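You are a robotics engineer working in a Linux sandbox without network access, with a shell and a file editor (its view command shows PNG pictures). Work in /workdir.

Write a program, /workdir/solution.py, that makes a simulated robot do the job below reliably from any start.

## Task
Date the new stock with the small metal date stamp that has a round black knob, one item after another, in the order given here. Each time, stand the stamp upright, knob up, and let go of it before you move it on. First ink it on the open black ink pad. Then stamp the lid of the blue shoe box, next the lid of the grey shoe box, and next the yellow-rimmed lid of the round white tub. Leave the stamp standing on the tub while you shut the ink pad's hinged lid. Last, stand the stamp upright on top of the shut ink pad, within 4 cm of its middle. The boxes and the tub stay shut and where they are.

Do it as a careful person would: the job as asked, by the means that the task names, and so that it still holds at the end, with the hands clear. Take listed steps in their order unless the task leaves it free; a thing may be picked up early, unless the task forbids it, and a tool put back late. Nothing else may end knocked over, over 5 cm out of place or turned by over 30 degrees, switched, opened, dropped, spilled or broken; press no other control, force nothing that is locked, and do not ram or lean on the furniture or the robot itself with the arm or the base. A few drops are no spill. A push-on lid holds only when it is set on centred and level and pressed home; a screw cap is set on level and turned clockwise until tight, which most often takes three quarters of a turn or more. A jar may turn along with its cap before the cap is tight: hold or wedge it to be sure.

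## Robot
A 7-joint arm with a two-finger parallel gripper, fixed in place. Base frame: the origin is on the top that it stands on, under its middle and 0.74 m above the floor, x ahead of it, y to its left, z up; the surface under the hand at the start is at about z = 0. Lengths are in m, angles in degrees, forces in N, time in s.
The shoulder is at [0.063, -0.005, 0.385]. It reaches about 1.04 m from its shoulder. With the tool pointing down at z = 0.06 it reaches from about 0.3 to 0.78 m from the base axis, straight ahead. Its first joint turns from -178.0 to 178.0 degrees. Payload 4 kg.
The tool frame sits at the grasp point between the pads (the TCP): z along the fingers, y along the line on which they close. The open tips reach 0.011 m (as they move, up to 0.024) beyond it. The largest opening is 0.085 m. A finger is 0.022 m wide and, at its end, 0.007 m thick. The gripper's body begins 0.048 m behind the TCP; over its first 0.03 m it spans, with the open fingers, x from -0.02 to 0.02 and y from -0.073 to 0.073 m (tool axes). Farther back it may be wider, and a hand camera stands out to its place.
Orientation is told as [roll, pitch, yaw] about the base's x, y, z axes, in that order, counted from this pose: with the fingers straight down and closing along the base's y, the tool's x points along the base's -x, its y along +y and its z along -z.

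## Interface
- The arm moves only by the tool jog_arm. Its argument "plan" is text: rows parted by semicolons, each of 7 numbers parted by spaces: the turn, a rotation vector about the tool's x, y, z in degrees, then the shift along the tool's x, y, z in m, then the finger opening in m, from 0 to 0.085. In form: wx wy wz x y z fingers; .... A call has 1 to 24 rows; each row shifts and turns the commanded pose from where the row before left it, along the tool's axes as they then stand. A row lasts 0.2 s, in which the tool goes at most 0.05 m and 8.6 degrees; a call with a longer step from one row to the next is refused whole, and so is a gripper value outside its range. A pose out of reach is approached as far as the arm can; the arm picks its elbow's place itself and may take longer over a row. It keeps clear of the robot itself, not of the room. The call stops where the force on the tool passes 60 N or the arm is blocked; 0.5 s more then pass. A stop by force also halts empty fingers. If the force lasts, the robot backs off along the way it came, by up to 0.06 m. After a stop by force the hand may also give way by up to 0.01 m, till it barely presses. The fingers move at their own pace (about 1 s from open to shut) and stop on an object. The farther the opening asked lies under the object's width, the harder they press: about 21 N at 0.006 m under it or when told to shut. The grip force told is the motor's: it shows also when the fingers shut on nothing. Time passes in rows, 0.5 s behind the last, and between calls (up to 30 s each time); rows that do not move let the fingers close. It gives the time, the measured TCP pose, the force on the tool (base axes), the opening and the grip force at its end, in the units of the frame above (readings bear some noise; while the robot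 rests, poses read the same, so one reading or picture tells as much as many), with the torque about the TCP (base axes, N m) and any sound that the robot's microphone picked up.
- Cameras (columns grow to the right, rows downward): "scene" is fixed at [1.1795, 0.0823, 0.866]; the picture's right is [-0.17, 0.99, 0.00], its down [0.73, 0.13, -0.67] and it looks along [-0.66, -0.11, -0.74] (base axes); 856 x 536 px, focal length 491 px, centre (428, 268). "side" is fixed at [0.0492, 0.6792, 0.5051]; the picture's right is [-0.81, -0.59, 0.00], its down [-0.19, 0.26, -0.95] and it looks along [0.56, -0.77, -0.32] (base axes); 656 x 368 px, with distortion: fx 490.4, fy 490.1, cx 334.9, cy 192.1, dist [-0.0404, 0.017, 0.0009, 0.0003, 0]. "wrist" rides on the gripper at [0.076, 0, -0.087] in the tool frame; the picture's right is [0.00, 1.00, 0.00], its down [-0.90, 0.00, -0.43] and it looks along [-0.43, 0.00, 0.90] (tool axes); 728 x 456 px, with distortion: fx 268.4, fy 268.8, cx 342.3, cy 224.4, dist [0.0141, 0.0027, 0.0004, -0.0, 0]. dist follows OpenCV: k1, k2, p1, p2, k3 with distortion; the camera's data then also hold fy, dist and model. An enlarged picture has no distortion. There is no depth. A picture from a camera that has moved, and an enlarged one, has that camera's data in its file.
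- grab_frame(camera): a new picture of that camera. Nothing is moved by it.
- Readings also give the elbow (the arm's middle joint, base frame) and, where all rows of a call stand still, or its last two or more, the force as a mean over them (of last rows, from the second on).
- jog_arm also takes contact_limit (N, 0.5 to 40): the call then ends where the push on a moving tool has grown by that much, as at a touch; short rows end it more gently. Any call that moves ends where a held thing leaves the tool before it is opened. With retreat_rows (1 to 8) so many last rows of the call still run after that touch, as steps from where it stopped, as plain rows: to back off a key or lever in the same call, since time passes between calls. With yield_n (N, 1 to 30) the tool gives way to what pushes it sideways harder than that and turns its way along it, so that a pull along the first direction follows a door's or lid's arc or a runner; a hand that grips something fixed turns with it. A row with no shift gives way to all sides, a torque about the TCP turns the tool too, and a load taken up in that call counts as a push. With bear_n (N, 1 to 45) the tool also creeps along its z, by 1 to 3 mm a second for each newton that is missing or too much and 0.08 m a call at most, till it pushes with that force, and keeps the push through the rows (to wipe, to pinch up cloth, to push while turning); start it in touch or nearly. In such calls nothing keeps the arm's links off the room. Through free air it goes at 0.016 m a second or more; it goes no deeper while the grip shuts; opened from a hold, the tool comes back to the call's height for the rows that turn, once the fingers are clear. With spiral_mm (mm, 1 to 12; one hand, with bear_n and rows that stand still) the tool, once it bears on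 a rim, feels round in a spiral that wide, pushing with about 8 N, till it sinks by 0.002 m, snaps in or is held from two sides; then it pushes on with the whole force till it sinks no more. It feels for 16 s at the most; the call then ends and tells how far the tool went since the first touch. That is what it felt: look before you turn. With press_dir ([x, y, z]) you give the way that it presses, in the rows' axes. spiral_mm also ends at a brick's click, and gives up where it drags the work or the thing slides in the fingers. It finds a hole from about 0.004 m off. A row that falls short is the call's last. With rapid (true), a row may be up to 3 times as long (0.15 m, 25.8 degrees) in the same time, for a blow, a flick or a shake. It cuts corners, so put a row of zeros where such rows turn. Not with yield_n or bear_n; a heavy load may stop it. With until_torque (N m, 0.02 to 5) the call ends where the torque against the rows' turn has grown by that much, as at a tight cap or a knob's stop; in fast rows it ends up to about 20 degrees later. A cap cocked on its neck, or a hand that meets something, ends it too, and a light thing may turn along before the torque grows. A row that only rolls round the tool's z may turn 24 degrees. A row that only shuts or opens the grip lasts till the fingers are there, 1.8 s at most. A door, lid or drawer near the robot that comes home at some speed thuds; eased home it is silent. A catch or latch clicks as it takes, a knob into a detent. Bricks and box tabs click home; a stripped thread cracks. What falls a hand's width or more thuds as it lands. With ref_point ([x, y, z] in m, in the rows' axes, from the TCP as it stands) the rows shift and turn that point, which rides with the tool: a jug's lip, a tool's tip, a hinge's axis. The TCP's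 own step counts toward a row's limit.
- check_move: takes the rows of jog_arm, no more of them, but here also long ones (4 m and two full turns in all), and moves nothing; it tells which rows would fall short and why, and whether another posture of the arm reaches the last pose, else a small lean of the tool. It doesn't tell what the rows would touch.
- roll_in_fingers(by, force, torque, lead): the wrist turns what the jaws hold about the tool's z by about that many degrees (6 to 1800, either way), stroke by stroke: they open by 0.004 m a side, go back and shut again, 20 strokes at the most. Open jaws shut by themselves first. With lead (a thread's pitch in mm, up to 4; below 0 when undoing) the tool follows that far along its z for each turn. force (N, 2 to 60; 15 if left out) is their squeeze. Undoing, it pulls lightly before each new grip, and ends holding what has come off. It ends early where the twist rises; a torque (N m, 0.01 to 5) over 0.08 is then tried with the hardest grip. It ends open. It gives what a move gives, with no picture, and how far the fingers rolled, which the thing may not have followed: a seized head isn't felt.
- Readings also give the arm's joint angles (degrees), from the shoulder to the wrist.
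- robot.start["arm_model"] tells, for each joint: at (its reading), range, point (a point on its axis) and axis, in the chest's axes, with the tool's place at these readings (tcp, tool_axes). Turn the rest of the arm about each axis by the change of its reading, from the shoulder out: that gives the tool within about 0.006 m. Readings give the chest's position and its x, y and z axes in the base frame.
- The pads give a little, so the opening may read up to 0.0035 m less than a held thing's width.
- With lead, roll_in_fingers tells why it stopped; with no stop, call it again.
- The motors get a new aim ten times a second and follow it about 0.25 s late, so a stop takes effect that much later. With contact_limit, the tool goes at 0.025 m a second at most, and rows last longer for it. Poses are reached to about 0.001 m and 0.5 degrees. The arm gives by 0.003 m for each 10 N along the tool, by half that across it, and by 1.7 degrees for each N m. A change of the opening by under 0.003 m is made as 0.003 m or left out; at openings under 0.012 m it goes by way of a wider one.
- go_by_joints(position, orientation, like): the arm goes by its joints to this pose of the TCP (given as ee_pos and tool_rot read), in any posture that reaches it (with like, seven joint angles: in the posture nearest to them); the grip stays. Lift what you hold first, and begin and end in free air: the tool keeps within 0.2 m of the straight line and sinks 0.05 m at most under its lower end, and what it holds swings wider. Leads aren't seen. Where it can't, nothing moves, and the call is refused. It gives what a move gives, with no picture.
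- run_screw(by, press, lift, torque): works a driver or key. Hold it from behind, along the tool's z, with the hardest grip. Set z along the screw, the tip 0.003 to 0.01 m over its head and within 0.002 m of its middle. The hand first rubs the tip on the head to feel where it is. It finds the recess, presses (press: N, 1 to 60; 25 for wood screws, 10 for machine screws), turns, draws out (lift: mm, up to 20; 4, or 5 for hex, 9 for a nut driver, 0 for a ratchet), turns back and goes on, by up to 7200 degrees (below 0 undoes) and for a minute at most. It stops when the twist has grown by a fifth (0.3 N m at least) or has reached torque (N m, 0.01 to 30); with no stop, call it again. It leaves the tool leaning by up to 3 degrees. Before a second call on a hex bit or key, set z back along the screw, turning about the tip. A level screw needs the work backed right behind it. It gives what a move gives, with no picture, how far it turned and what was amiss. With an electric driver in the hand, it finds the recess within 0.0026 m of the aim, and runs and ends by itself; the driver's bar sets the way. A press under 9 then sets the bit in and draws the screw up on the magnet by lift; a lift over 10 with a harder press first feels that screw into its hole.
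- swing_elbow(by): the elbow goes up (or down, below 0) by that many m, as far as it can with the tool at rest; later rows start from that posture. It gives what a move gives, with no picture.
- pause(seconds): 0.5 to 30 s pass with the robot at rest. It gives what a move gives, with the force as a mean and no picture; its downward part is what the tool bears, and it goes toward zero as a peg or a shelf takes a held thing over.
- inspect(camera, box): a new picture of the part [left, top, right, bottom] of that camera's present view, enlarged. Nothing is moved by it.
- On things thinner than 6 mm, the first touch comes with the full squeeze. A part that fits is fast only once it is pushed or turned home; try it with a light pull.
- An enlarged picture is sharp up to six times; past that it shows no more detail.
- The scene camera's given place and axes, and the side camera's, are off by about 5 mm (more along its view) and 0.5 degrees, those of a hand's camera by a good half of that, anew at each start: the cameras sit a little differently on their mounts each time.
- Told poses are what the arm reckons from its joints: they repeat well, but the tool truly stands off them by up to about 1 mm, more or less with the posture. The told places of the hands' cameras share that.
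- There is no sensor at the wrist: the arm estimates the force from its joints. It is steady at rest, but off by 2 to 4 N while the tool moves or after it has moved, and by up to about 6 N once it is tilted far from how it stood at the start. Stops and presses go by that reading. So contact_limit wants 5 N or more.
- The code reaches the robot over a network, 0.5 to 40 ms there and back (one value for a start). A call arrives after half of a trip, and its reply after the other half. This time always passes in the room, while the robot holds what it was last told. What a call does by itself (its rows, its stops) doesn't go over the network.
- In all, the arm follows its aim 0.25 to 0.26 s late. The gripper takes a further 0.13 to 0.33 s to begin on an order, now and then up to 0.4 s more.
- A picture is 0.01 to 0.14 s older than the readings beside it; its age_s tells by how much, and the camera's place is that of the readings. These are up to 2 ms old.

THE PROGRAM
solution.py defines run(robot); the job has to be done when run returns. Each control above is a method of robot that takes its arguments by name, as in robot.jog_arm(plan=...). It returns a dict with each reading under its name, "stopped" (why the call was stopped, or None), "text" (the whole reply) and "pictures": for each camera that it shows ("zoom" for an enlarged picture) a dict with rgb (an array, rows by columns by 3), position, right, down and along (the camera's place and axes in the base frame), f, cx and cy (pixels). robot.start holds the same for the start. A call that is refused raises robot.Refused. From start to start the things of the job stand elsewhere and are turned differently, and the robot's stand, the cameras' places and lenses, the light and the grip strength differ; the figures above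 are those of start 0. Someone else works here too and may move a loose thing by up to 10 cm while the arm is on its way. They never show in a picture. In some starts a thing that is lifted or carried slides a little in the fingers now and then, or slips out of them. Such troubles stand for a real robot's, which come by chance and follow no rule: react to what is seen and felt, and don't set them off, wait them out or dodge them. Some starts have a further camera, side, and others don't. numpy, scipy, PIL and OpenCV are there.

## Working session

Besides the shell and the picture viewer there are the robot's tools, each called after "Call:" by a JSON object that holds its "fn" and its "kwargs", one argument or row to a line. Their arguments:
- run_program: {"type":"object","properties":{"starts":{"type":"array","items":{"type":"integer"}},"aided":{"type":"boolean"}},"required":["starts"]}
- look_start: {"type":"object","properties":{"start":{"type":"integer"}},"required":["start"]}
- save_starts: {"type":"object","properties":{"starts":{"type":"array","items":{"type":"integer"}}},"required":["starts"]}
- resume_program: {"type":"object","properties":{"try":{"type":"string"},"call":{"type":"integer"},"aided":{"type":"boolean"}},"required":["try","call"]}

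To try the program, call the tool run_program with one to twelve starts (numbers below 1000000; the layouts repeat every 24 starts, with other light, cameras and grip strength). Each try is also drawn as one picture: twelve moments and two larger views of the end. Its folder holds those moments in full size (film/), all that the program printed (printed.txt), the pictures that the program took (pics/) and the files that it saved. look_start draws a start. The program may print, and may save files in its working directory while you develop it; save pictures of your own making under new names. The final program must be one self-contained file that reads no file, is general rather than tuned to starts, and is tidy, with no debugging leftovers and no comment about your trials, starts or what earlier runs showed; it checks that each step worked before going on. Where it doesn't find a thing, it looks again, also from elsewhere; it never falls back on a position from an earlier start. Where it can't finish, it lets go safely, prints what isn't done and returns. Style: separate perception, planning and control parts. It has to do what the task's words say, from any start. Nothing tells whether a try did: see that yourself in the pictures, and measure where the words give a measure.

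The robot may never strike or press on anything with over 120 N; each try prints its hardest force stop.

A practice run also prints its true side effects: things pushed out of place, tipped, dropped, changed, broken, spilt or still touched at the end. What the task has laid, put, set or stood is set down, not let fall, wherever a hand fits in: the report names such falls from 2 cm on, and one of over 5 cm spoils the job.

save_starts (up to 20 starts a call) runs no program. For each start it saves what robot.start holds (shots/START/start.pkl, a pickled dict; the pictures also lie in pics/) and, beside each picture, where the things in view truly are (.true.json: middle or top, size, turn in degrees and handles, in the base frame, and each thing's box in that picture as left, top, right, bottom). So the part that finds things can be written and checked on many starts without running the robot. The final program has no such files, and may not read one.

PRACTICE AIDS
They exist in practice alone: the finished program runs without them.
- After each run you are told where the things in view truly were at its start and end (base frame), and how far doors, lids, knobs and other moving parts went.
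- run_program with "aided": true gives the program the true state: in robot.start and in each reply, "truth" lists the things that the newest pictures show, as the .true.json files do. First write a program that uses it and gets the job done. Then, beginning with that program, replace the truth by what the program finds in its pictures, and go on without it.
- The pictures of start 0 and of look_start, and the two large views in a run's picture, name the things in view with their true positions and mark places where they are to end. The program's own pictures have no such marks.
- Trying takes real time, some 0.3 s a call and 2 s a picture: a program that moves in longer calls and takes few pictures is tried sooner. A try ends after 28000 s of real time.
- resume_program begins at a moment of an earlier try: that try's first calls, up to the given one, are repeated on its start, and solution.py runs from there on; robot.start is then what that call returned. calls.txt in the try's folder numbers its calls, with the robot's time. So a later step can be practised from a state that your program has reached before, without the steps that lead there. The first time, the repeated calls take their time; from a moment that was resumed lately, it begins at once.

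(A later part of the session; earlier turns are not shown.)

```bash
cd /workdir; cat src/1_basics.py src/2a_engine.py
```

```text
"""Ink a date stamp, stamp two shoe boxes and a tub, shut the ink pad, park the stamp on it.

The parts, in this order: shapes, perception, planning, control, and the job itself.
Lengths are in m and angles in degrees. A hand pose is an array (x, y, z, heading, lean):
the fingers close along a level line and lean from straight down toward the heading, which
is also the side of the hand that its camera is on.
"""
import itertools
from contextlib import suppress
from dataclasses import dataclass, field, replace
from functools import cached_property, lru_cache

import cv2
import numpy as np
from scipy import ndimage
from scipy.spatial import ConvexHull
from scipy.spatial.transform import Rotation

# ======================================================================================
# Shapes
# ======================================================================================

UP = np.array([0.0, 0.0, 1.0])

STAMP_HEIGHT = 0.081
STAMP_BODY = ((-0.024, -0.013, 0.004), (0.024, 0.013, 0.036))
KNOB_HEIGHT = 0.070
KNOB_RADIUS = 0.015

PAD_HALF = (0.055, 0.036)
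PAD_TRAY_TOP = 0.008
PAD_FELT_TOP = 0.013
PAD_HINGE = np.array([0.0, 0.036, 0.008])
LID_THICKNESS = 0.008

BOX_HALF = (0.160, 0.100)
BOX_TOP = 0.120
TUB_RADIUS = 0.059
TUB_TOP = 0.111

HAND_CAMERA = np.array([0.076, 0.0, -0.087])
ROBOT_STAND = ((-0.07, -0.13, 0.0), (0.14, 0.245, 0.105))


class Unfinished(Exception):
    """A step of the job cannot be done."""


class Setback(Exception):
    """A move did not go as planned; the step can be taken up again."""


def wrapped(angle):
    return (np.asarray(angle) + 180.0) % 360.0 - 180.0


def unit(vectors):
    return vectors / np.maximum(np.linalg.norm(vectors, axis=-1, keepdims=True), 1e-12)


def turned(axis, angle):
    """Rotation matrices about the 'x', 'y' or 'z' axis, for one angle or an array of them."""
    cos, sin = np.cos(np.radians(angle)), np.sin(np.radians(angle))
    i = "xyz".index(axis)
    j, k = (i + 1) % 3, (i + 2) % 3
    matrix = np.zeros(np.shape(angle) + (3, 3))
    matrix[..., i, i] = 1.0
    matrix[..., j, j] = matrix[..., k, k] = cos
    matrix[..., k, j], matrix[..., j, k] = sin, -sin
    return matrix


def direction_of(vector):
    return np.degrees(np.arctan2(vector[..., 1], vector[..., 0]))


def level_distance(first, second):
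    return np.linalg.norm(first[..., :2] - second[..., :2], axis=-1)


def grid_points(xs, ys, z):
    return np.stack(np.meshgrid(xs, ys, [z], indexing="ij"), axis=-1)[:, :, 0]


def corners(low, high):
    return np.array(list(itertools.product(*zip(low, high))))


def hand_axes(poses):
    """The tool's x, y and z axes, as columns, of one hand pose or an array of them."""
    return turned("z", poses[..., 3]) @ turned("y", -poses[..., 4]) @ np.diag([1.0, -1.0, -1.0])


def shifted(poses, shift):
    result = np.array(poses, float)
    result[..., :3] += shift
    return result


def backed_off(poses, distance):
    return shifted(poses, -distance * hand_axes(poses)[..., 2])


def finger_reach(opening):
    """How far the fingertips stand out beyond the grasp point."""
    return float(np.interp(opening, [0.0, 0.03, 0.06, 0.085], [0.024, 0.022, 0.018, 0.011]))


def hand_parts(opening):
    """The hand as convex parts in the tool frame, the two fingers first."""
    gap, tip = opening / 2, finger_reach(opening)
    finger = np.vstack([corners((-0.011, gap, tip - 0.039), (0.011, gap + 0.007, tip)),
                        corners((-0.008, gap, tip - 0.039), (0.008, gap + 0.014, tip - 0.007))])
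    links = np.vstack([corners((-0.020, gap, tip - 0.052), (0.020, gap + 0.030, tip - 0.038)),
                       corners((-0.020, 0.008, -0.088), (0.020, 0.060 + 0.3 * gap, -0.066))])
    palm = corners((-0.020, -0.042, -0.100), (0.020, 0.042, -0.048))
    plug = corners((-0.058, -0.018, -0.122), (-0.030, 0.018, -0.082))
    camera = corners((0.062, -0.015, -0.118), (0.098, 0.015, -0.082))
    sensor = corners((0.030, -0.046, -0.170), (0.076, 0.046, -0.142))
    ring = turned("z", np.arange(0, 360, 45)) @ [0.046, 0.0, 0.0]
    barrel = np.vstack([0.9 * ring - 0.100 * UP, ring - 0.340 * UP])
    mirror = np.array([1.0, -1.0, 1.0])
    return [finger, finger * mirror, links, links * mirror, palm, plug, camera, sensor, barrel]


class Mesh:
    """A convex part: its face planes, and short pieces of its edges."""

    def __init__(self, vertices, spacing):
        hull = ConvexHull(vertices)
        self.planes = np.unique(hull.equations.round(6), axis=0)
        pieces = []
        for face, (simplex, neighbours) in enumerate(zip(hull.simplices, hull.neighbors)):
            for opposite, other in enumerate(neighbours):
                normals = hull.equations[[face, other], :3]
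                if other > face and normals[0] @ normals[1] < 0.9999:
                    start, end = vertices[np.delete(simplex, opposite)]
                    count = int(np.ceil(np.linalg.norm(end - start) / spacing))
                    step = (end - start) / count
                    pieces += [(start + (i + 0.5) * step, step, *normals) for i in range(count)]
        self.vertices = vertices
        self.points, self.steps, *self.normals = np.array(pieces).transpose(1, 0, 2)
        self.sharp = (self.normals[0] * self.normals[1]).sum(axis=1) < 0.5

    def edges_seen_from(self, eye):
        first, second = (((eye - self.points) * normal).sum(axis=1) > 0
                         for normal in self.normals)
        seen = (first != second) | (first & self.sharp)
        return self.points[seen], self.steps[seen]

    def hides(self, eye, points):
        """Which of the points the part hides from the eye."""
        height = self.planes[:, :3] @ eye + self.planes[:, 3] + 0.0003
        slope = (points - eye) @ self.planes[:, :3].T
        crossing = -height / np.where(np.abs(slope) < 1e-12, 1e-12, slope)
        entry = np.where(slope < 0, crossing, 0.0).max(axis=1)
        return entry < np.where(slope >= 0, crossing, 1.0).min(axis=1).clip(max=1.0)


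def skin_of(parts, spacing):
    """Points on the corners and edges of convex parts."""
    points = np.vstack([*parts, *(Mesh(part, spacing).points for part in parts)])
    return points[np.unique(np.round(points / 0.005), axis=0, return_index=True)[1]]


STAMP_SKIN = skin_of([corners(*STAMP_BODY), corners((-0.021, -0.006, 0.0), (0.021, 0.006, 0.004)),
                      corners((-0.007, -0.007, 0.036), (0.007, 0.007, STAMP_HEIGHT))], 0.012)
STAMP_SKIN = np.vstack([STAMP_SKIN,
                        turned("z", np.arange(0, 360, 30)) @ [KNOB_RADIUS, 0.0, KNOB_HEIGHT]])


@dataclass(frozen=True)
class Solid:
    """A block that the hand keeps clear of; `rounding` rounds its upright edges."""
    origin: np.ndarray
    axes: np.ndarray
    low: tuple
    high: tuple
    rounding: float = 0.0

    def distance(self, points):
        low, high = np.array(self.low), np.array(self.high)
        beyond = np.abs((points - self.origin) @ self.axes - (low + high) / 2) - (high - low) / 2
        flat = beyond[..., :2] + self.rounding
        sideways = (np.linalg.norm(np.maximum(flat, 0), axis=-1)
                    + np.minimum(flat.max(axis=-1), 0) - self.rounding)
        upward = beyond[..., 2]
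        return (np.hypot(np.maximum(sideways, 0), np.maximum(upward, 0))
                + np.minimum(np.maximum(sideways, upward), 0))


def gaps(points, solids):
    """How far each point is from the table and the solids."""
    return np.min([points[..., 2], *(solid.distance(points) for solid in solids)], axis=0)


@dataclass(frozen=True)
class Thing:
    """Where a thing is: the middle of its foot and its axes."""
    origin: np.ndarray
    axes: np.ndarray = field(default_factory=lambda: np.eye(3))

    def point(self, local):
        return self.origin + np.asarray(local) @ self.axes.T

    def local(self, points):
        return (points - self.origin) @ self.axes

    def placed_in(self, frame):
        return replace(self, origin=frame.point(self.origin), axes=frame.axes @ self.axes)

    def relative_to(self, frame):
        return replace(self, origin=frame.local(self.origin), axes=frame.axes.T @ self.axes)

    def moved(self, shift):
        return replace(self, origin=self.origin + shift)

    def block(self, low, high, rounding=0.0):
        return Solid(self.origin, self.axes, low, high, rounding)


def frame_of(poses):
    return Thing(poses[..., :3], hand_axes(poses))


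def tool_frame(reading):
    turn = Rotation.from_euler("xyz", reading["tool_rot"], degrees=True).as_matrix()
    return Thing(np.array(reading["ee_pos"]), turn @ np.diag([-1.0, 1.0, -1.0]))


def solids_of(things):
    return [solid for thing in things for solid in thing.solids()]


def level_under(points, things):
    """The height of the surface on which something would rest at each point."""
    feet = points * [1.0, 1.0, 0.0]
    return np.max([0 * feet[..., 2], *(thing.top * (thing.solids()[0].distance(feet) <= 1e-6)
                                       for thing in things)], axis=0)


class Fingers(Thing):
    """The pads of the wide open fingers, in the tool frame."""


class Target(Thing):
    """A thing to stand the stamp on. `top` is its height, `leeway` how far from its middle the
    stamp may be aimed, and `face` the half axes of the oval in which it has to stand."""

    def bears(self, stamp):
        foot = self.local(stamp.origin)
        return (stamp.upright and abs(foot[2] - self.top) < 0.005
                and np.linalg.norm(foot[:2] / self.face) < 1.0)


class Box(Target):
    top = BOX_TOP
    leeway = 0.06
    face = (0.135, 0.080)

    def solids(self):
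        return [self.block((-BOX_HALF[0], -BOX_HALF[1], 0.0), (*BOX_HALF, BOX_TOP))]


class BlueBox(Box):
    label = "blue box"


class GreyBox(Box):
    label = "grey box"


class Tub(Target):
    label = "tub"
    top = TUB_TOP
    leeway = 0.02
    face = (0.040, 0.040)

    def solids(self):
        radius = TUB_RADIUS
        return [self.block((-radius, -radius, 0.0), (radius, radius, TUB_TOP), radius)]


@dataclass(frozen=True)
class Pad(Target):
    """The ink pad, hinged along its +y edge; `lid_angle` is 0 when it is shut."""
    lid_angle: float = 0.0
    label = "ink pad"
    face = (0.032, 0.024)

    @property
    def shut(self):
        return self.lid_angle < 15.0

    @property
    def top(self):
        return PAD_TRAY_TOP + LID_THICKNESS if self.shut else PAD_FELT_TOP

    @property
    def leeway(self):
        return 0.012 if self.shut else 0.004

    def lid(self):
        """The lid's frame: on the hinge, -y toward its free edge, z out of its outer face."""
        return Thing(self.point(PAD_HINGE), self.axes @ turned("x", -self.lid_angle))

    def solids(self):
        length, width = PAD_HALF
        return [self.block((-length, -width, 0.0), (length, width, PAD_FELT_TOP)),
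                self.lid().block((-length, -2 * width, 0.0), (length, 0.0, LID_THICKNESS))]


class Stamp(Thing):
    label = "stamp"

    @property
    def knob(self):
        return self.point(KNOB_HEIGHT * UP)

    @property
    def body(self):
        return self.point(np.mean(STAMP_BODY, axis=0))

    @property
    def tilt(self):
        return float(np.degrees(np.arccos(np.clip(self.axes[2, 2], -1.0, 1.0))))

    @property
    def upright(self):
        return self.tilt < 6.0

    def solids(self):
        low, high = STAMP_BODY
        radius = KNOB_RADIUS
        return [self.block((*low[:2], 0.0), high),
                self.block((-radius, -radius, high[2]), (radius, radius, STAMP_HEIGHT), radius)]


# ======================================================================================
# Perception
# ======================================================================================


def block_mesh(low, high, spacing):
    return Mesh(corners(low, high), spacing)


def round_mesh(profile, spacing, sides=24):
    """A part turned about z, from its (radius, height) profile."""
    turns = turned("z", np.arange(sides) * 360.0 / sides)
    return Mesh(np.vstack([turns @ [radius, 0.0, height] for radius, height in profile]), spacing)


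STAMP_MESHES = [
    block_mesh((-0.0234, -0.0125, 0.0043), (0.0234, 0.0125, 0.0356), 0.003),
    round_mesh([(0.0078, 0.036), (0.0068, 0.052)], 0.004, 16),
    round_mesh([(0.0040, 0.046), (0.0146, 0.0665), (0.0146, 0.0720), (0.0132, 0.0770),
                (0.0075, 0.0800), (0.001, STAMP_HEIGHT)], 0.004)]
TRAY_MESH = block_mesh((-PAD_HALF[0], -PAD_HALF[1], 0.0), (*PAD_HALF, PAD_TRAY_TOP), 0.005)
LID_MESH = block_mesh((-PAD_HALF[0], -2 * PAD_HALF[1], 0.0),
                      (PAD_HALF[0], 0.0, LID_THICKNESS), 0.005)
LID_BACK_MESH = block_mesh((-PAD_HALF[0], -2 * PAD_HALF[1], LID_THICKNESS - 0.001),
                           (PAD_HALF[0], 0.0, LID_THICKNESS), 0.05)
BOX_MESHES = [block_mesh((-BOX_HALF[0], -BOX_HALF[1], 0.084), (*BOX_HALF, BOX_TOP), 0.015),
              block_mesh((-0.156, -0.096, 0.0), (0.156, 0.096, 0.090), 0.015)]
TUB_MESHES = [round_mesh([(TUB_RADIUS, 0.102), (TUB_RADIUS, TUB_TOP)], 0.008, 36),
              round_mesh([(0.048, 0.0), (0.055, 0.105)], 0.010, 36)]
FINGER_MESHES = [block_mesh((-0.011, side * 0.0425, -0.0265), (0.011, side * 0.0495, 0.011), 0.003)
                 for side in (-1, 1)]
MESHES = {Stamp: STAMP_MESHES, BlueBox: BOX_MESHES, GreyBox: BOX_MESHES, Tub: TUB_MESHES,
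          Fingers: FINGER_MESHES}


def meshes_of(*things):
    """The things' convex parts, each with the frame that it is given in."""
    parts = []
    for thing in things:
        if isinstance(thing, Pad):
            parts += [(TRAY_MESH, thing), (LID_MESH, thing.lid())]
        else:
            parts += [(mesh, thing) for mesh in MESHES[type(thing)]]
    return parts


def hidden_by(parts, eye, points):
    hidden = np.zeros(len(points), bool)
    for mesh, frame in parts:
        hidden |= mesh.hides(frame.local(eye), frame.local(points))
    return hidden


@dataclass(frozen=True)
class Camera:
    position: np.ndarray
    axes: np.ndarray
    focal: np.ndarray
    centre: np.ndarray
    size: np.ndarray

    @staticmethod
    def of(picture, shift=0.0):
        return Camera(np.array(picture["position"]) + shift,
                      np.column_stack([picture["right"], picture["down"], picture["along"]]),
                      np.array([picture["f"], picture.get("fy", picture["f"])]),
                      np.array([picture["cx"], picture["cy"]]) - 0.5,
                      np.array(picture["rgb"].shape[1::-1]))

    def depth(self, points):
        return (points - self.position) @ self.axes[:, 2]

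    def project(self, points):
        local = (points - self.position) @ self.axes
        return self.centre + self.focal * local[..., :2] / np.maximum(local[..., 2:], 1e-3)

    def pixels_per_metre(self, point):
        return self.focal[0] / max(self.depth(point), 0.02)

    def box_around(self, point, radius):
        """The part of the picture that shows a point's surroundings, or None."""
        middle, half = self.project(point), radius * self.pixels_per_metre(point)
        if (middle < 0).any() or (middle > self.size).any():
            return None
        box = np.clip([middle - half, middle + half], 0, self.size)
        return box.round().astype(int).ravel().tolist()


def table_level(rgb):
    """How bright the red table shows in a picture; other colours are judged against it."""
    red, green, blue = rgb.reshape(-1, 3).T.astype(float)
    levels = red[(red > 1.5 * green) & (red > 1.5 * blue) & (red > 40.0)]
    return float(np.median(levels)) if len(levels) > 500 else 140.0


class View:
    """A picture without distortion, its camera, and where the robot blocks the sight."""

    def __init__(self, picture, robot_parts, level, shift=0.0):
        self.camera = camera = Camera.of(picture, shift)
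        self.project = camera.project
        self.level = level
        self.rgb = np.ascontiguousarray(picture["rgb"], np.uint8)
        if np.any(picture.get("dist", 0)):
            matrix = np.vstack([np.column_stack([np.diag(camera.focal), camera.centre]), UP])
            self.rgb = cv2.undistort(self.rgb, matrix, np.array(picture["dist"], float))
        self.free = np.zeros(self.rgb.shape[:2], np.uint8)
        self.free[5:-5, 5:-5] = 1
        self.paint(self.free, robot_parts, 0)
        self.edge_maps = {}

    def paint(self, image, parts, value):
        """Fill the silhouettes of convex parts, given by their corners."""
        for part in parts:
            if self.camera.depth(part).min() > 0.005:
                hull = cv2.convexHull(self.project(part).round().astype(np.int32))
                cv2.fillConvexPoly(image, hull, value)

    def shows(self, points):
        return lookup(self.free, self.project(points)) > 0

    @cached_property
    def colours(self):
        smooth = cv2.GaussianBlur(self.rgb.astype(np.float32), (0, 0), 0.8)
        r, g, b = cv2.split(smooth / self.level + 0.01)
        brightness = np.maximum(np.maximum(r, g), b)
        red = (g < 0.62 * r) & (b < 0.66 * r) & (r > 0.25)
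        blue = (b > 1.9 * r) & (g > 1.35 * r) & (b > 0.35)
        neutral = (g > 0.9 * r) & (g < 1.35 * r) & (b > 0.9 * r) & (b < 1.6 * r)
        return {"red": red, "blue": blue, "yellow": (b < 0.65 * g) & (g > 0.72 * r) & (g > 0.4),
                "grey": neutral & (brightness > 0.62) & (brightness < 1.4),
                "black": (brightness < 0.7) & ~red & ~blue,
                "dark": (brightness < 1.0) & ~red & ~blue}

    def edges(self, blur):
        """Edge strength (0 to 1) and doubled direction, as one complex number per pixel."""
        blur = 2.0 ** (round(2 * np.log2(max(blur, 0.7))) / 2)
        if blur not in self.edge_maps:
            smooth = cv2.GaussianBlur(np.log(self.rgb + np.float32(20.0)), (0, 0), blur)
            dx, dy = (cv2.Sobel(smooth, cv2.CV_32F, *order) * (blur / 8)
                      for order in ((1, 0), (0, 1)))
            xx, yy, xy = (cv2.transform(product, np.ones((1, 3)) / 3)
                          for product in (dx * dx, dy * dy, dx * dy))
            strength = np.sqrt(xx + yy) + 1e-6
            self.edge_maps[blur] = ((xx - yy + 2j * xy) / (strength * (strength + 0.025))
                                    * self.free).astype(np.complex64)
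        return self.edge_maps[blur]


def lookup(image, pixels):
    """The image's values at the nearest pixels; its border stands for all that is outside."""
    columns = np.clip(pixels[..., 0] + 0.5, 0, image.shape[1] - 1).astype(np.intp)
    rows = np.clip(pixels[..., 1] + 0.5, 0, image.shape[0] - 1).astype(np.intp)
    return image[rows, columns]


class Outline:
    """The edges that a thing would show in a view, as short weighted pieces."""

    def __init__(self, view, parts, others=()):
        self.view = view
        eye, pieces = view.camera.position, []
        for index, (mesh, frame) in enumerate(parts):
            points, steps = mesh.edges_seen_from(frame.local(eye))
            points, steps = frame.point(points), steps @ frame.axes.T
            seen = ~hidden_by(parts[:index] + parts[index + 1:], eye, points)
            pieces.append((points[seen], steps[seen], np.full(seen.sum(), index)))
        self.points, steps, self.part = (np.concatenate(column) for column in zip(*pieces))
        self.pixels = view.project(self.points)
        along = view.project(self.points + steps / 2) - view.project(self.points - steps / 2)
        self.middle = np.mean([frame.point(mesh.points.mean(axis=0)) for mesh, frame in parts], 0)
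        self.scale = view.camera.pixels_per_metre(self.middle)
        self.normals = unit(along) @ [[0.0, 1.0], [-1.0, 0.0]]
        self.lengths = np.linalg.norm(along, axis=1) / self.scale
        self.length = max(self.lengths.sum(), 1e-6)
        self.in_sight = ~hidden_by(others, eye, self.points)
        self.facing = (self.normals @ [1.0, -1j]) ** 2

    def match(self, pixels, blur):
        """How well the picture's edges at these pixels run along the pieces (-1 to 1)."""
        return (lookup(self.view.edges(blur * self.scale), pixels) * self.facing).real

    def share_seen(self):
        return self.lengths @ (self.in_sight & self.view.shows(self.points)) / self.length

    def scores(self, shifts, blur):
        """The mean match, for each of several small shifts of the thing."""
        moves = self.view.project(self.middle + shifts) - self.view.project(self.middle)
        pixels = self.pixels + moves[:, None]
        weights = self.lengths * self.in_sight
        seen = lookup(self.view.free, pixels) @ weights
        return self.match(pixels, blur) @ weights / (0.75 * seen + 0.25 * self.length)

    def pull(self, reach, blur):
        """For each piece: the gradient of its offset across the edge with its position,
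        the offset to the edges nearby (m), and the weight that this finding deserves."""
        offsets = np.linspace(-2.5, 2.5, 21)[:, None] * reach
        match = self.match(self.pixels + (offsets * self.scale)[..., None] * self.normals, blur)
        votes = np.maximum(match, 0.0) ** 4 * np.exp(-0.5 * (offsets / reach) ** 2)
        total = votes.sum(axis=0) + 1e-9
        gradient = np.stack([((self.view.project(self.points + 1e-4 * axis) - self.pixels)
                              * self.normals).sum(axis=1) for axis in np.eye(3)], axis=1)
        weight = self.lengths * self.in_sight * total / (total + 0.2)
        return gradient / (1e-4 * self.scale), (votes * offsets).sum(axis=0) / total, weight


def refined(thing, view, give, others, grain):
    """Fit a thing's outline to a picture's edges. `give` tells how far it may plausibly be
    off: along x, y and z (m), about them (degrees), and in a pad's lid angle."""
    give = np.r_[give[:3], np.radians(give[3:]), np.zeros(7 - len(give))]
    moved = np.zeros(7)
    for reach in grain * np.r_[np.geomspace(1.5, 0.5, 7), [0.5] * 3]:
        outline = Outline(view, meshes_of(thing), others)
        gradient, offset, weight = outline.pull(reach, max(grain, reach) / 2)
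        swing = np.zeros(len(offset))
        if isinstance(thing, Pad):
            arms = outline.points - thing.lid().origin
            swing = np.cross(gradient, arms) @ thing.axes[:, 0] * (outline.part == 1)
        turn = np.cross(outline.points - thing.origin, gradient)
        rows = np.column_stack([gradient, turn, swing]) * give
        weighted = rows.T * weight / (0.02 * reach ** 2)
        step = np.linalg.solve(np.eye(7) + weighted @ rows, 1.5 * weighted @ offset - moved)
        moved, step = moved + step, step * give
        thing = replace(thing, origin=thing.origin + step[:3],
                        axes=Rotation.from_rotvec(step[3:6]).as_matrix() @ thing.axes)
        if isinstance(thing, Pad):
            thing = replace(thing, lid_angle=np.clip(thing.lid_angle + np.degrees(step[6]), 0, 180))
    return thing


def level_shifts(radius, step):
    line = np.arange(-int(radius / step), int(radius / step) + 1) * step
    shifts = np.array(list(itertools.product(line, line, [0.0])))
    return shifts[np.linalg.norm(shifts, axis=1) <= radius]
```

```bash
cd /workdir; cat src/2b_search.py
```

```text
def ranked(scored):
    return sorted(scored, key=lambda pair: -pair[0])


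@dataclass(frozen=True)
class Looks:
    """What marks a kind of thing in a picture."""
    colour: str
    marks: np.ndarray       # points of the thing that show this colour
    patch: float            # the radius of the patch of this colour
    slack: float            # how far the patch's middle may lie from the marks' middle
    extent: float           # the radius of a picture that shows it all
    grain: float            # how finely edges are compared
    give: tuple             # see refined()


BOX_LOOKS = Looks("blue", grid_points(np.linspace(-0.14, 0.14, 6), [-0.08, -0.05, 0.05, 0.08],
                                      BOX_TOP).reshape(-1, 3),
                  0.09, 0.10, 0.35, 0.005, (0.02, 0.02, 0, 0, 0, 10))
LOOKS = {
    BlueBox: BOX_LOOKS,
    GreyBox: replace(BOX_LOOKS, colour="grey"),
    Tub: Looks("yellow", turned("z", np.arange(0, 360, 20)) @ [0.0545, 0.0, TUB_TOP - 0.001],
               0.07, 0.05, 0.14, 0.003, (0.01, 0.01, 0, 0, 0, 0)),
    Pad: Looks("dark", grid_points([-0.04, 0.0, 0.04], [-0.02, 0.02], 0.013).reshape(-1, 3),
               0.03, 0.07, 0.13, 0.0025, (0.01, 0.01, 0, 0, 0, 10, 5)),
    Stamp: Looks("black", np.vstack([np.eye(3), -np.eye(3)]) * 0.009 + KNOB_HEIGHT * UP,
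                 0.011, 0.035, 0.085, 0.0016, (0.01, 0.01, 0, 0, 0, 15))}

WORKSPACE = ((-0.5, 1.3), (-1.1, 1.1))
OPEN_LID = 105.0
DOUBTFUL, LIKELY, SURE = 0.25, 0.40, 0.52


def stances(tilts, rolls):
    """The stamp's axes for each tilt, roll about its stem and direction of its knob."""
    directions = turned("z", np.arange(0, 360, 18))
    return np.vstack([directions @ turned("x", tilt) @ turned("z", roll)
                      for tilt, roll in zip(tilts, rolls)])


STANDING = turned("z", np.arange(0, 180, 22.5))
AT_REST = np.vstack([STANDING, stances([88.0, 90.0], [0.0, 90.0])])
PROPPED = stances(*zip(*itertools.product([25, 45, 62, 76, 102, 116, 135], [0, 60, 90, 120])))


def middle_of(thing):
    return thing.point(LOOKS[type(thing)].marks.mean(axis=0))


def overlap(pad, view, others):
    """How nearly the pad's silhouette is the patch where a view does not show the table.
    The back of the open lid mirrors the table, and so is left out."""
    line = np.arange(-0.16, 0.16, 0.004)
    points = pad.origin + grid_points(line, line, 0.0).reshape(-1, 3)
    eye = view.camera.position
    covered = hidden_by(meshes_of(pad), eye, points)
    around = ndimage.binary_dilation(covered.reshape(len(line), -1), iterations=7).ravel()
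    points, covered = points[around], covered[around]
    if pad.lid_angle > 60.0 and pad.lid().local(eye)[2] > LID_THICKNESS:
        others = [*others, (LID_BACK_MESH, pad.lid())]
    seen = view.shows(points) & ~hidden_by(others, eye, points)
    found = ~lookup(view.colours["red"], view.project(points))
    return (seen & found & covered).sum() / ((seen & (found | covered)).sum() + 1.0)


def shine(stamp, view, others):
    """How many times brighter than its knob the upward face of the stamp's metal body shows."""
    low, high = np.array(STAMP_BODY)
    upward = np.abs(stamp.axes[2]).argmax()
    spans = [np.linspace(-0.4, 0.4, 7)] * 3
    spans[upward] = [0.5 * np.sign(stamp.axes[2, upward])]
    face = stamp.point((low + high) / 2 + np.array(list(itertools.product(*spans))) * (high - low))
    face = face[view.shows(face)
                & ~hidden_by(others + meshes_of(stamp)[1:], view.camera.position, face)]
    body, knob = (lookup(view.rgb[..., 1], view.project(points)) + 5.0
                  for points in (face, stamp.point(LOOKS[Stamp].marks)))
    return np.percentile(body, 75) / np.percentile(knob, 25) if len(face) else 1.0


def confidence(thing, view, others):
    """How well a view bears a thing out by its edges and its colours (0 to 1)."""
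    looks = LOOKS[type(thing)]
    edges = Outline(view, meshes_of(thing), others).scores(np.zeros((1, 3)), looks.grain / 2)[0]
    if isinstance(thing, Pad):
        return float(edges * np.interp(overlap(thing, view, others), [0.45, 0.93], [0.1, 1.0]))
    marks = thing.point(looks.marks)
    seen = view.shows(marks) & ~hidden_by(others, view.camera.position, marks)
    coloured = lookup(view.colours[looks.colour], view.project(marks)) & seen
    share = (coloured.sum() + 0.5) / (seen.sum() + 1.0)
    if isinstance(thing, Stamp):
        return float(edges * np.interp(share, [0.0, 0.5], [0.2, 1.0])
                     * np.interp(shine(thing, view, others), [1.1, 1.6], [0.5, 1.0]))
    return float(edges * min(1.0, 0.1 + share))


def best_fits(guesses, view, radius, others, keep=4, give=None):
    """Slide each guess about within a radius and refine the best: (confidence, thing) pairs."""
    fits, placed = [], []
    for guess in guesses:
        grain = LOOKS[type(guess)].grain
        shifts = level_shifts(radius, 1.5 * grain)
        scores = (Outline(view, meshes_of(guess), others).scores(shifts, grain)
                  - 0.02 * np.linalg.norm(shifts, axis=1) / radius)
        placed.append((scores.max(), guess.moved(shifts[scores.argmax()])))
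    for _, thing in ranked(placed)[:keep]:
        looks = LOOKS[type(thing)]
        thing = refined(thing, view, give or looks.give, others, looks.grain)
        fits.append((confidence(thing, view, others), thing))
    return ranked(fits)


def patches(view, looks, height, allowed, count):
    """Places on a level plane where a patch of the colour stands out from its surroundings."""
    cell = min(looks.patch / 2.5, 0.012)
    points = grid_points(*(np.arange(*span, cell) for span in WORKSPACE), height)
    pixels = view.project(points)
    seen = lookup(view.free, pixels).astype(np.float32)
    coloured = lookup(view.colours[looks.colour], pixels) * seen
    width = int(2 * looks.patch / cell) | 1
    inner, outer = (cv2.blur(coloured, (size, size)) / cv2.blur(seen, (size, size)).clip(0.6)
                    for size in (width, 4 * width + 1))
    contrast = cv2.GaussianBlur(inner - outer, (0, 0), width / 6)
    peaks = (contrast == ndimage.maximum_filter(contrast, width + 2)) & (contrast > 0.08)
    peaks[peaks] = allowed(points[peaks])
    return list(points[peaks][np.argsort(-contrast[peaks])[:count]])


def resting_stamps(eye, sighted, all_axes, things):
    """Stamps with the given axes that rest on something, their knobs seen on one line of sight."""
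    ray = sighted - eye
    heights = np.arange(np.clip(eye[2] - 0.04, 0.02, 0.215), 0.0, -0.006)
    knobs = eye + ray * ((heights - eye[2]) / min(ray[2], -1e-3))[:, None]
    solids = [solid for solid in solids_of(things) if solid.distance(knobs).min() < 0.09]
    visible = np.minimum.accumulate(gaps(knobs, solids)) > -0.008
    skins = (STAMP_SKIN - KNOB_HEIGHT * UP) @ all_axes.transpose(0, 2, 1)
    gap = gaps(knobs[:, None, None] + skins, solids).min(axis=-1)
    stamps = []
    for row, column in np.argwhere((gap[:-1] > 0) & (gap[1:] <= 0) & visible[:-1, None]):
        share = gap[row, column] / (gap[row, column] - gap[row + 1, column])
        knob = knobs[row] + share * (knobs[row + 1] - knobs[row])
        stamps.append(Stamp(knob - KNOB_HEIGHT * all_axes[column][:, 2], all_axes[column]))
    return stamps


def guesses_at(seed, like, view, things):
    """The poses in which a thing like this one could make a patch of its colour at the seed."""
    if isinstance(like, Stamp):
        return resting_stamps(view.camera.position, seed, AT_REST, things)
    turns = {Tub: [0.0], Pad: np.arange(0, 360, 15)}.get(type(like), np.arange(0, 180, 12))
    return [replace(like, origin=seed * [1.0, 1.0, 0.0], axes=turned("z", turn)) for turn in turns]


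def search(like, view, things, allowed, count=4, seeds=()):
    """Where a view may show a thing like this one among the others; the likeliest first."""
    looks, others, fits = LOOKS[type(like)], meshes_of(*things), []
    for seed in [*patches(view, looks, looks.marks[:, 2].mean(), allowed, count), *seeds]:
        fits += best_fits(guesses_at(seed, like, view, things), view, looks.slack, others)[:1]
    return ranked(fits)


def lid_fits(pad, view, others):
    """The pad with its hinge on either side and its lid at any angle: (confidence, pad) pairs."""
    pads = [refined(replace(pad, axes=pad.axes @ turned("z", turn), lid_angle=angle), view,
                    (0.003, 0.003, 0, 0, 0, 2, 8), others, LOOKS[Pad].grain)
            for turn in (0.0, 180.0) for angle in np.linspace(0.0, 180.0, 11)]
    return ranked((confidence(pad, view, others), replace(pad, lid_angle=0.0) if pad.shut else pad)
                  for pad in pads)


def refit(known, view, radius, others):
    """Fit a thing close to where it is thought to be: (confidence, thing)."""
    fits = best_fits([known], view, radius, others)
    if isinstance(known, Pad) and fits[0][0] < SURE:
        fits += [fit for fit in lid_fits(known, view, others) if fit[0] > SURE]
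    return ranked(fits)[0]


def camera_offset(view, hand):
    """How far the hand's camera sits from its told place, going by where it shows the fingers:
    (confidence, offset in the tool frame)."""
    axes, placed = view.camera.axes, []
    shifts = level_shifts(0.010, 0.0008) @ axes.T
    for depth in np.linspace(-0.015, 0.015, 21):
        fingers = Fingers(hand.origin + depth * axes[:, 2], hand.axes)
        scores = Outline(view, meshes_of(fingers)).scores(shifts, 0.0006)
        placed.append((scores.max(), fingers.moved(shifts[scores.argmax()])))
    score, fingers = ranked(placed)[0]
    return score, -hand.local(refined(fingers, view, (0.002,) * 3 + (0,) * 3, (), 0.0006).origin)


def robot_parts(reading, shoulder):
    """The robot at a reading, as convex parts in the base frame."""
    hand = tool_frame(reading)
    joints = [shoulder * [1.0, 1.0, 0.3], shoulder, reading["elbow"], hand.point(-0.31 * UP)]
    ball = 0.045 * corners((-1.0,) * 3, (1.0,) * 3)
    return ([hand.point(part) for part in hand_parts(reading["opening"])]
            + [np.vstack([ball + start, ball + end]) for start, end in zip(joints, joints[1:])])


def depth_within(outline, points):
    """How deep points lie within the convex hull of others, seen from above."""
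    planes = ConvexHull(np.array(outline)[:, :2], qhull_options="QJ").equations
    return -(points[..., :2] @ planes[:, :2].T + planes[:, 2]).max(axis=-1)


class Room:
    """A map of where the robot has room above the job's things: between them, and where a
    picture has looked through to the bare table. Elsewhere something tall may stand."""
    cell = 0.01

    def __init__(self, shoulder):
        self.shoulder = shoulder
        self.points = grid_points(*(np.arange(*span, self.cell) for span in WORKSPACE), 0.15)
        self.clear = level_distance(self.points, shoulder) < 0.15
        self.distances = np.zeros(self.clear.shape)

    def add(self, view, things):
        low = view.colours["red"].astype(np.uint8)
        view.paint(low, [frame.point(mesh.vertices) for mesh, frame in meshes_of(*things)], 1)
        low = cv2.morphologyEx(low, cv2.MORPH_CLOSE, np.ones((3, 3))) * view.free
        self.clear |= ndimage.binary_erosion(lookup(low, view.project(self.points)))
        clear = self.clear
        if len(things) > 1:
            middles = [self.shoulder, *(thing.origin for thing in things)]
            clear = clear | (depth_within(middles, self.points) > -0.06)
        labels, _ = ndimage.label(ndimage.binary_opening(~clear))
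        tall = (np.bincount(labels.ravel()) * self.cell ** 2 > 0.02)[labels] & (labels > 0)
        self.distances = self.cell * (ndimage.distance_transform_edt(~tall)
                                      - ndimage.distance_transform_edt(tall))

    def distance(self, points):
        """How far points are from the nearest tall thing, seen from above."""
        return lookup(self.distances, (points[..., 1::-1] - self.points[0, 0, 1::-1]) / self.cell)


class Eyes:
    """Takes pictures and keeps what they show: the things, by kind, and the room."""

    def __init__(self, robot, arm):
        self.robot, self.arm = robot, arm
        self.shoulder = arm.kinematics.shoulder
        self.things = {}
        self.room = Room(self.shoulder)
        pictures = robot.start["pictures"]
        self.fixed_cameras = [name for name in pictures if name != "wrist"]
        self.levels = {name: table_level(picture["rgb"]) for name, picture in pictures.items()}
        self.hand_camera = Camera.of(pictures["wrist"])
        self.mount = Thing(self.hand_camera.position, self.hand_camera.axes).relative_to(arm.frame)
        self.offsets = [(DOUBTFUL, np.zeros(3))]
        self.calibrate(pictures["wrist"])
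        self.discover([self.view_of(name, picture) for name, picture in pictures.items()])

    def calibrate(self, picture):
        if self.arm.reading["opening"] > 0.083:
            view = View(picture, (), self.levels["wrist"])
            self.offsets = ranked([*self.offsets, camera_offset(view, self.arm.frame)])

    def view_of(self, name, picture):
        blocking = robot_parts(self.arm.reading, self.shoulder)
        if self.arm.grip:
            held = self.arm.grip.stamp.placed_in(self.arm.frame)
            blocking += [held.point(mesh.vertices) for mesh in STAMP_MESHES]
        shift = self.arm.frame.axes @ self.offsets[0][1] if name == "wrist" else 0.0
        return View(picture, blocking, self.levels[name], shift)

    def view(self, name):
        picture = self.robot.grab_frame(camera=name)["pictures"][name]
        if name == "wrist":
            self.calibrate(picture)
        return self.view_of(name, picture)

    def all_views(self):
        return [self.view(name) for name in ["wrist", *self.fixed_cameras]]

    def close_view(self, point, radius):
        """The hand camera's enlarged view of a point's surroundings; None if it looks away."""
        mount = self.mount.placed_in(self.arm.frame)
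        camera = replace(self.hand_camera, position=mount.origin, axes=mount.axes)
        box = camera.box_around(point, radius)
        if box is None:
            return None
        if box[3] - box[1] > 0.8 * camera.size[1]:
            return self.view("wrist")
        return self.view_of("wrist", self.robot.inspect(camera="wrist", box=box)["pictures"]["zoom"])

    def besides(self, kind):
        return [thing for other, thing in self.things.items() if other is not kind]

    def within_reach(self, points):
        return np.abs(level_distance(points, self.shoulder) - 0.66) < 0.5

    def candidates(self, like, views, allowed, count=4):
        """Fits from several views; those that other views agree with come first."""
        things = self.besides(type(like))
        fits = [fit for view in views for fit in search(like, view, things, allowed, count)
                if fit[0] > DOUBTFUL]

        def backing(fit):
            return fit[0] + sum(score - DOUBTFUL for score, other in fits
                                if level_distance(other.origin, fit[1].origin) < 0.04)
        return sorted(fits, key=backing, reverse=True)

    def discover(self, views):
        """Add to the things that are known, the large ones first, and to the map of the room."""
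        def in_the_open(points):
            return self.within_reach(points) & (self.room.distance(points) > 0)

        large = [kind(np.zeros(3)) for kind in (BlueBox, GreyBox, Tub)]
        small = [Pad(np.zeros(3), lid_angle=OPEN_LID), Stamp(np.zeros(3))]
        for group, allowed in ((large, self.within_reach), (small, in_the_open)):
            for like in group:
                if type(like) not in self.things:
                    for score, thing in self.candidates(like, views, allowed)[:1]:
                        if score > LIKELY:
                            self.things[type(thing)] = thing
            for view in views:
                self.room.add(view, list(self.things.values()))

    def review(self, name):
        """Correct the things that a camera shows well: by the hand's camera however little,
        by a fixed one only where they have been moved. Gives the view."""
        view = self.view(name)
        for kind, known in list(self.things.items()):
            others = meshes_of(*self.besides(kind))
            if kind is Stamp or Outline(view, meshes_of(known), others).share_seen() < 0.45:
                continue
            fits = [refit(known, view, 0.025, others)]
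            if fits[0][0] < LIKELY:
                fits += search(known, view, self.besides(kind), near(known, 0.15), 2)
            score, thing = ranked(fits)[0]
            if score > SURE and (name == "wrist"
                                 or level_distance(thing.origin, known.origin) > 0.03):
                self.things[kind] = thing
        return view

    def measure(self, candidate):
        """Fit a thing with the hand's camera where it is thought to be: (confidence, thing)."""
        kind, middle = type(candidate), middle_of(candidate)
        view = self.close_view(middle, LOOKS[kind].extent)
        if view is None:
            return 0.0, candidate
        things = self.besides(kind)
        others = meshes_of(*things)
        score, thing = refit(candidate, view, 0.02, others)
        for rival_score, rival in search(candidate, view, things, near(candidate, 0.12), 2,
                                         [middle])[:1]:
            if rival_score > score + 0.06:
                score, thing = rival_score, rival
        if kind is Stamp and DOUBTFUL < score < SURE + 0.1 * (not thing.upright):
            propped = resting_stamps(view.camera.position, thing.knob, PROPPED, things)
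            for rival_score, rival in best_fits(propped, view, 0.008, others, 6,
                                                (0.004, 0.004, 0.001, 8, 8, 8))[:1]:
                if rival_score > score + 0.10:
                    score, thing = rival_score, rival
        return score, thing

    def sight(self, kind):
        """Measure a thing from where the hand is, also if it has been moved; True if it shows."""
        known = self.things[kind]
        fits = [self.measure(known)]
        if fits[0][0] < LIKELY:
            fits += [self.measure(thing) for _, thing in
                     self.candidates(known, [self.view("wrist")], near(known, 0.16))[:2]]
        score, thing = ranked(fits)[0]
        if score > LIKELY:
            self.things[kind] = thing
        return score > LIKELY

    def measure_lid(self):
        pad = self.things[Pad]
        view = self.close_view(pad.origin, LOOKS[Pad].extent)
        if view is not None:
            self.things[Pad] = lid_fits(pad, view, meshes_of(*self.besides(Pad)))[0][1]


def near(thing, radius):
    """A test for points within a radius of a thing, seen from above."""
    return lambda points: level_distance(points, middle_of(thing)) < radius
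```

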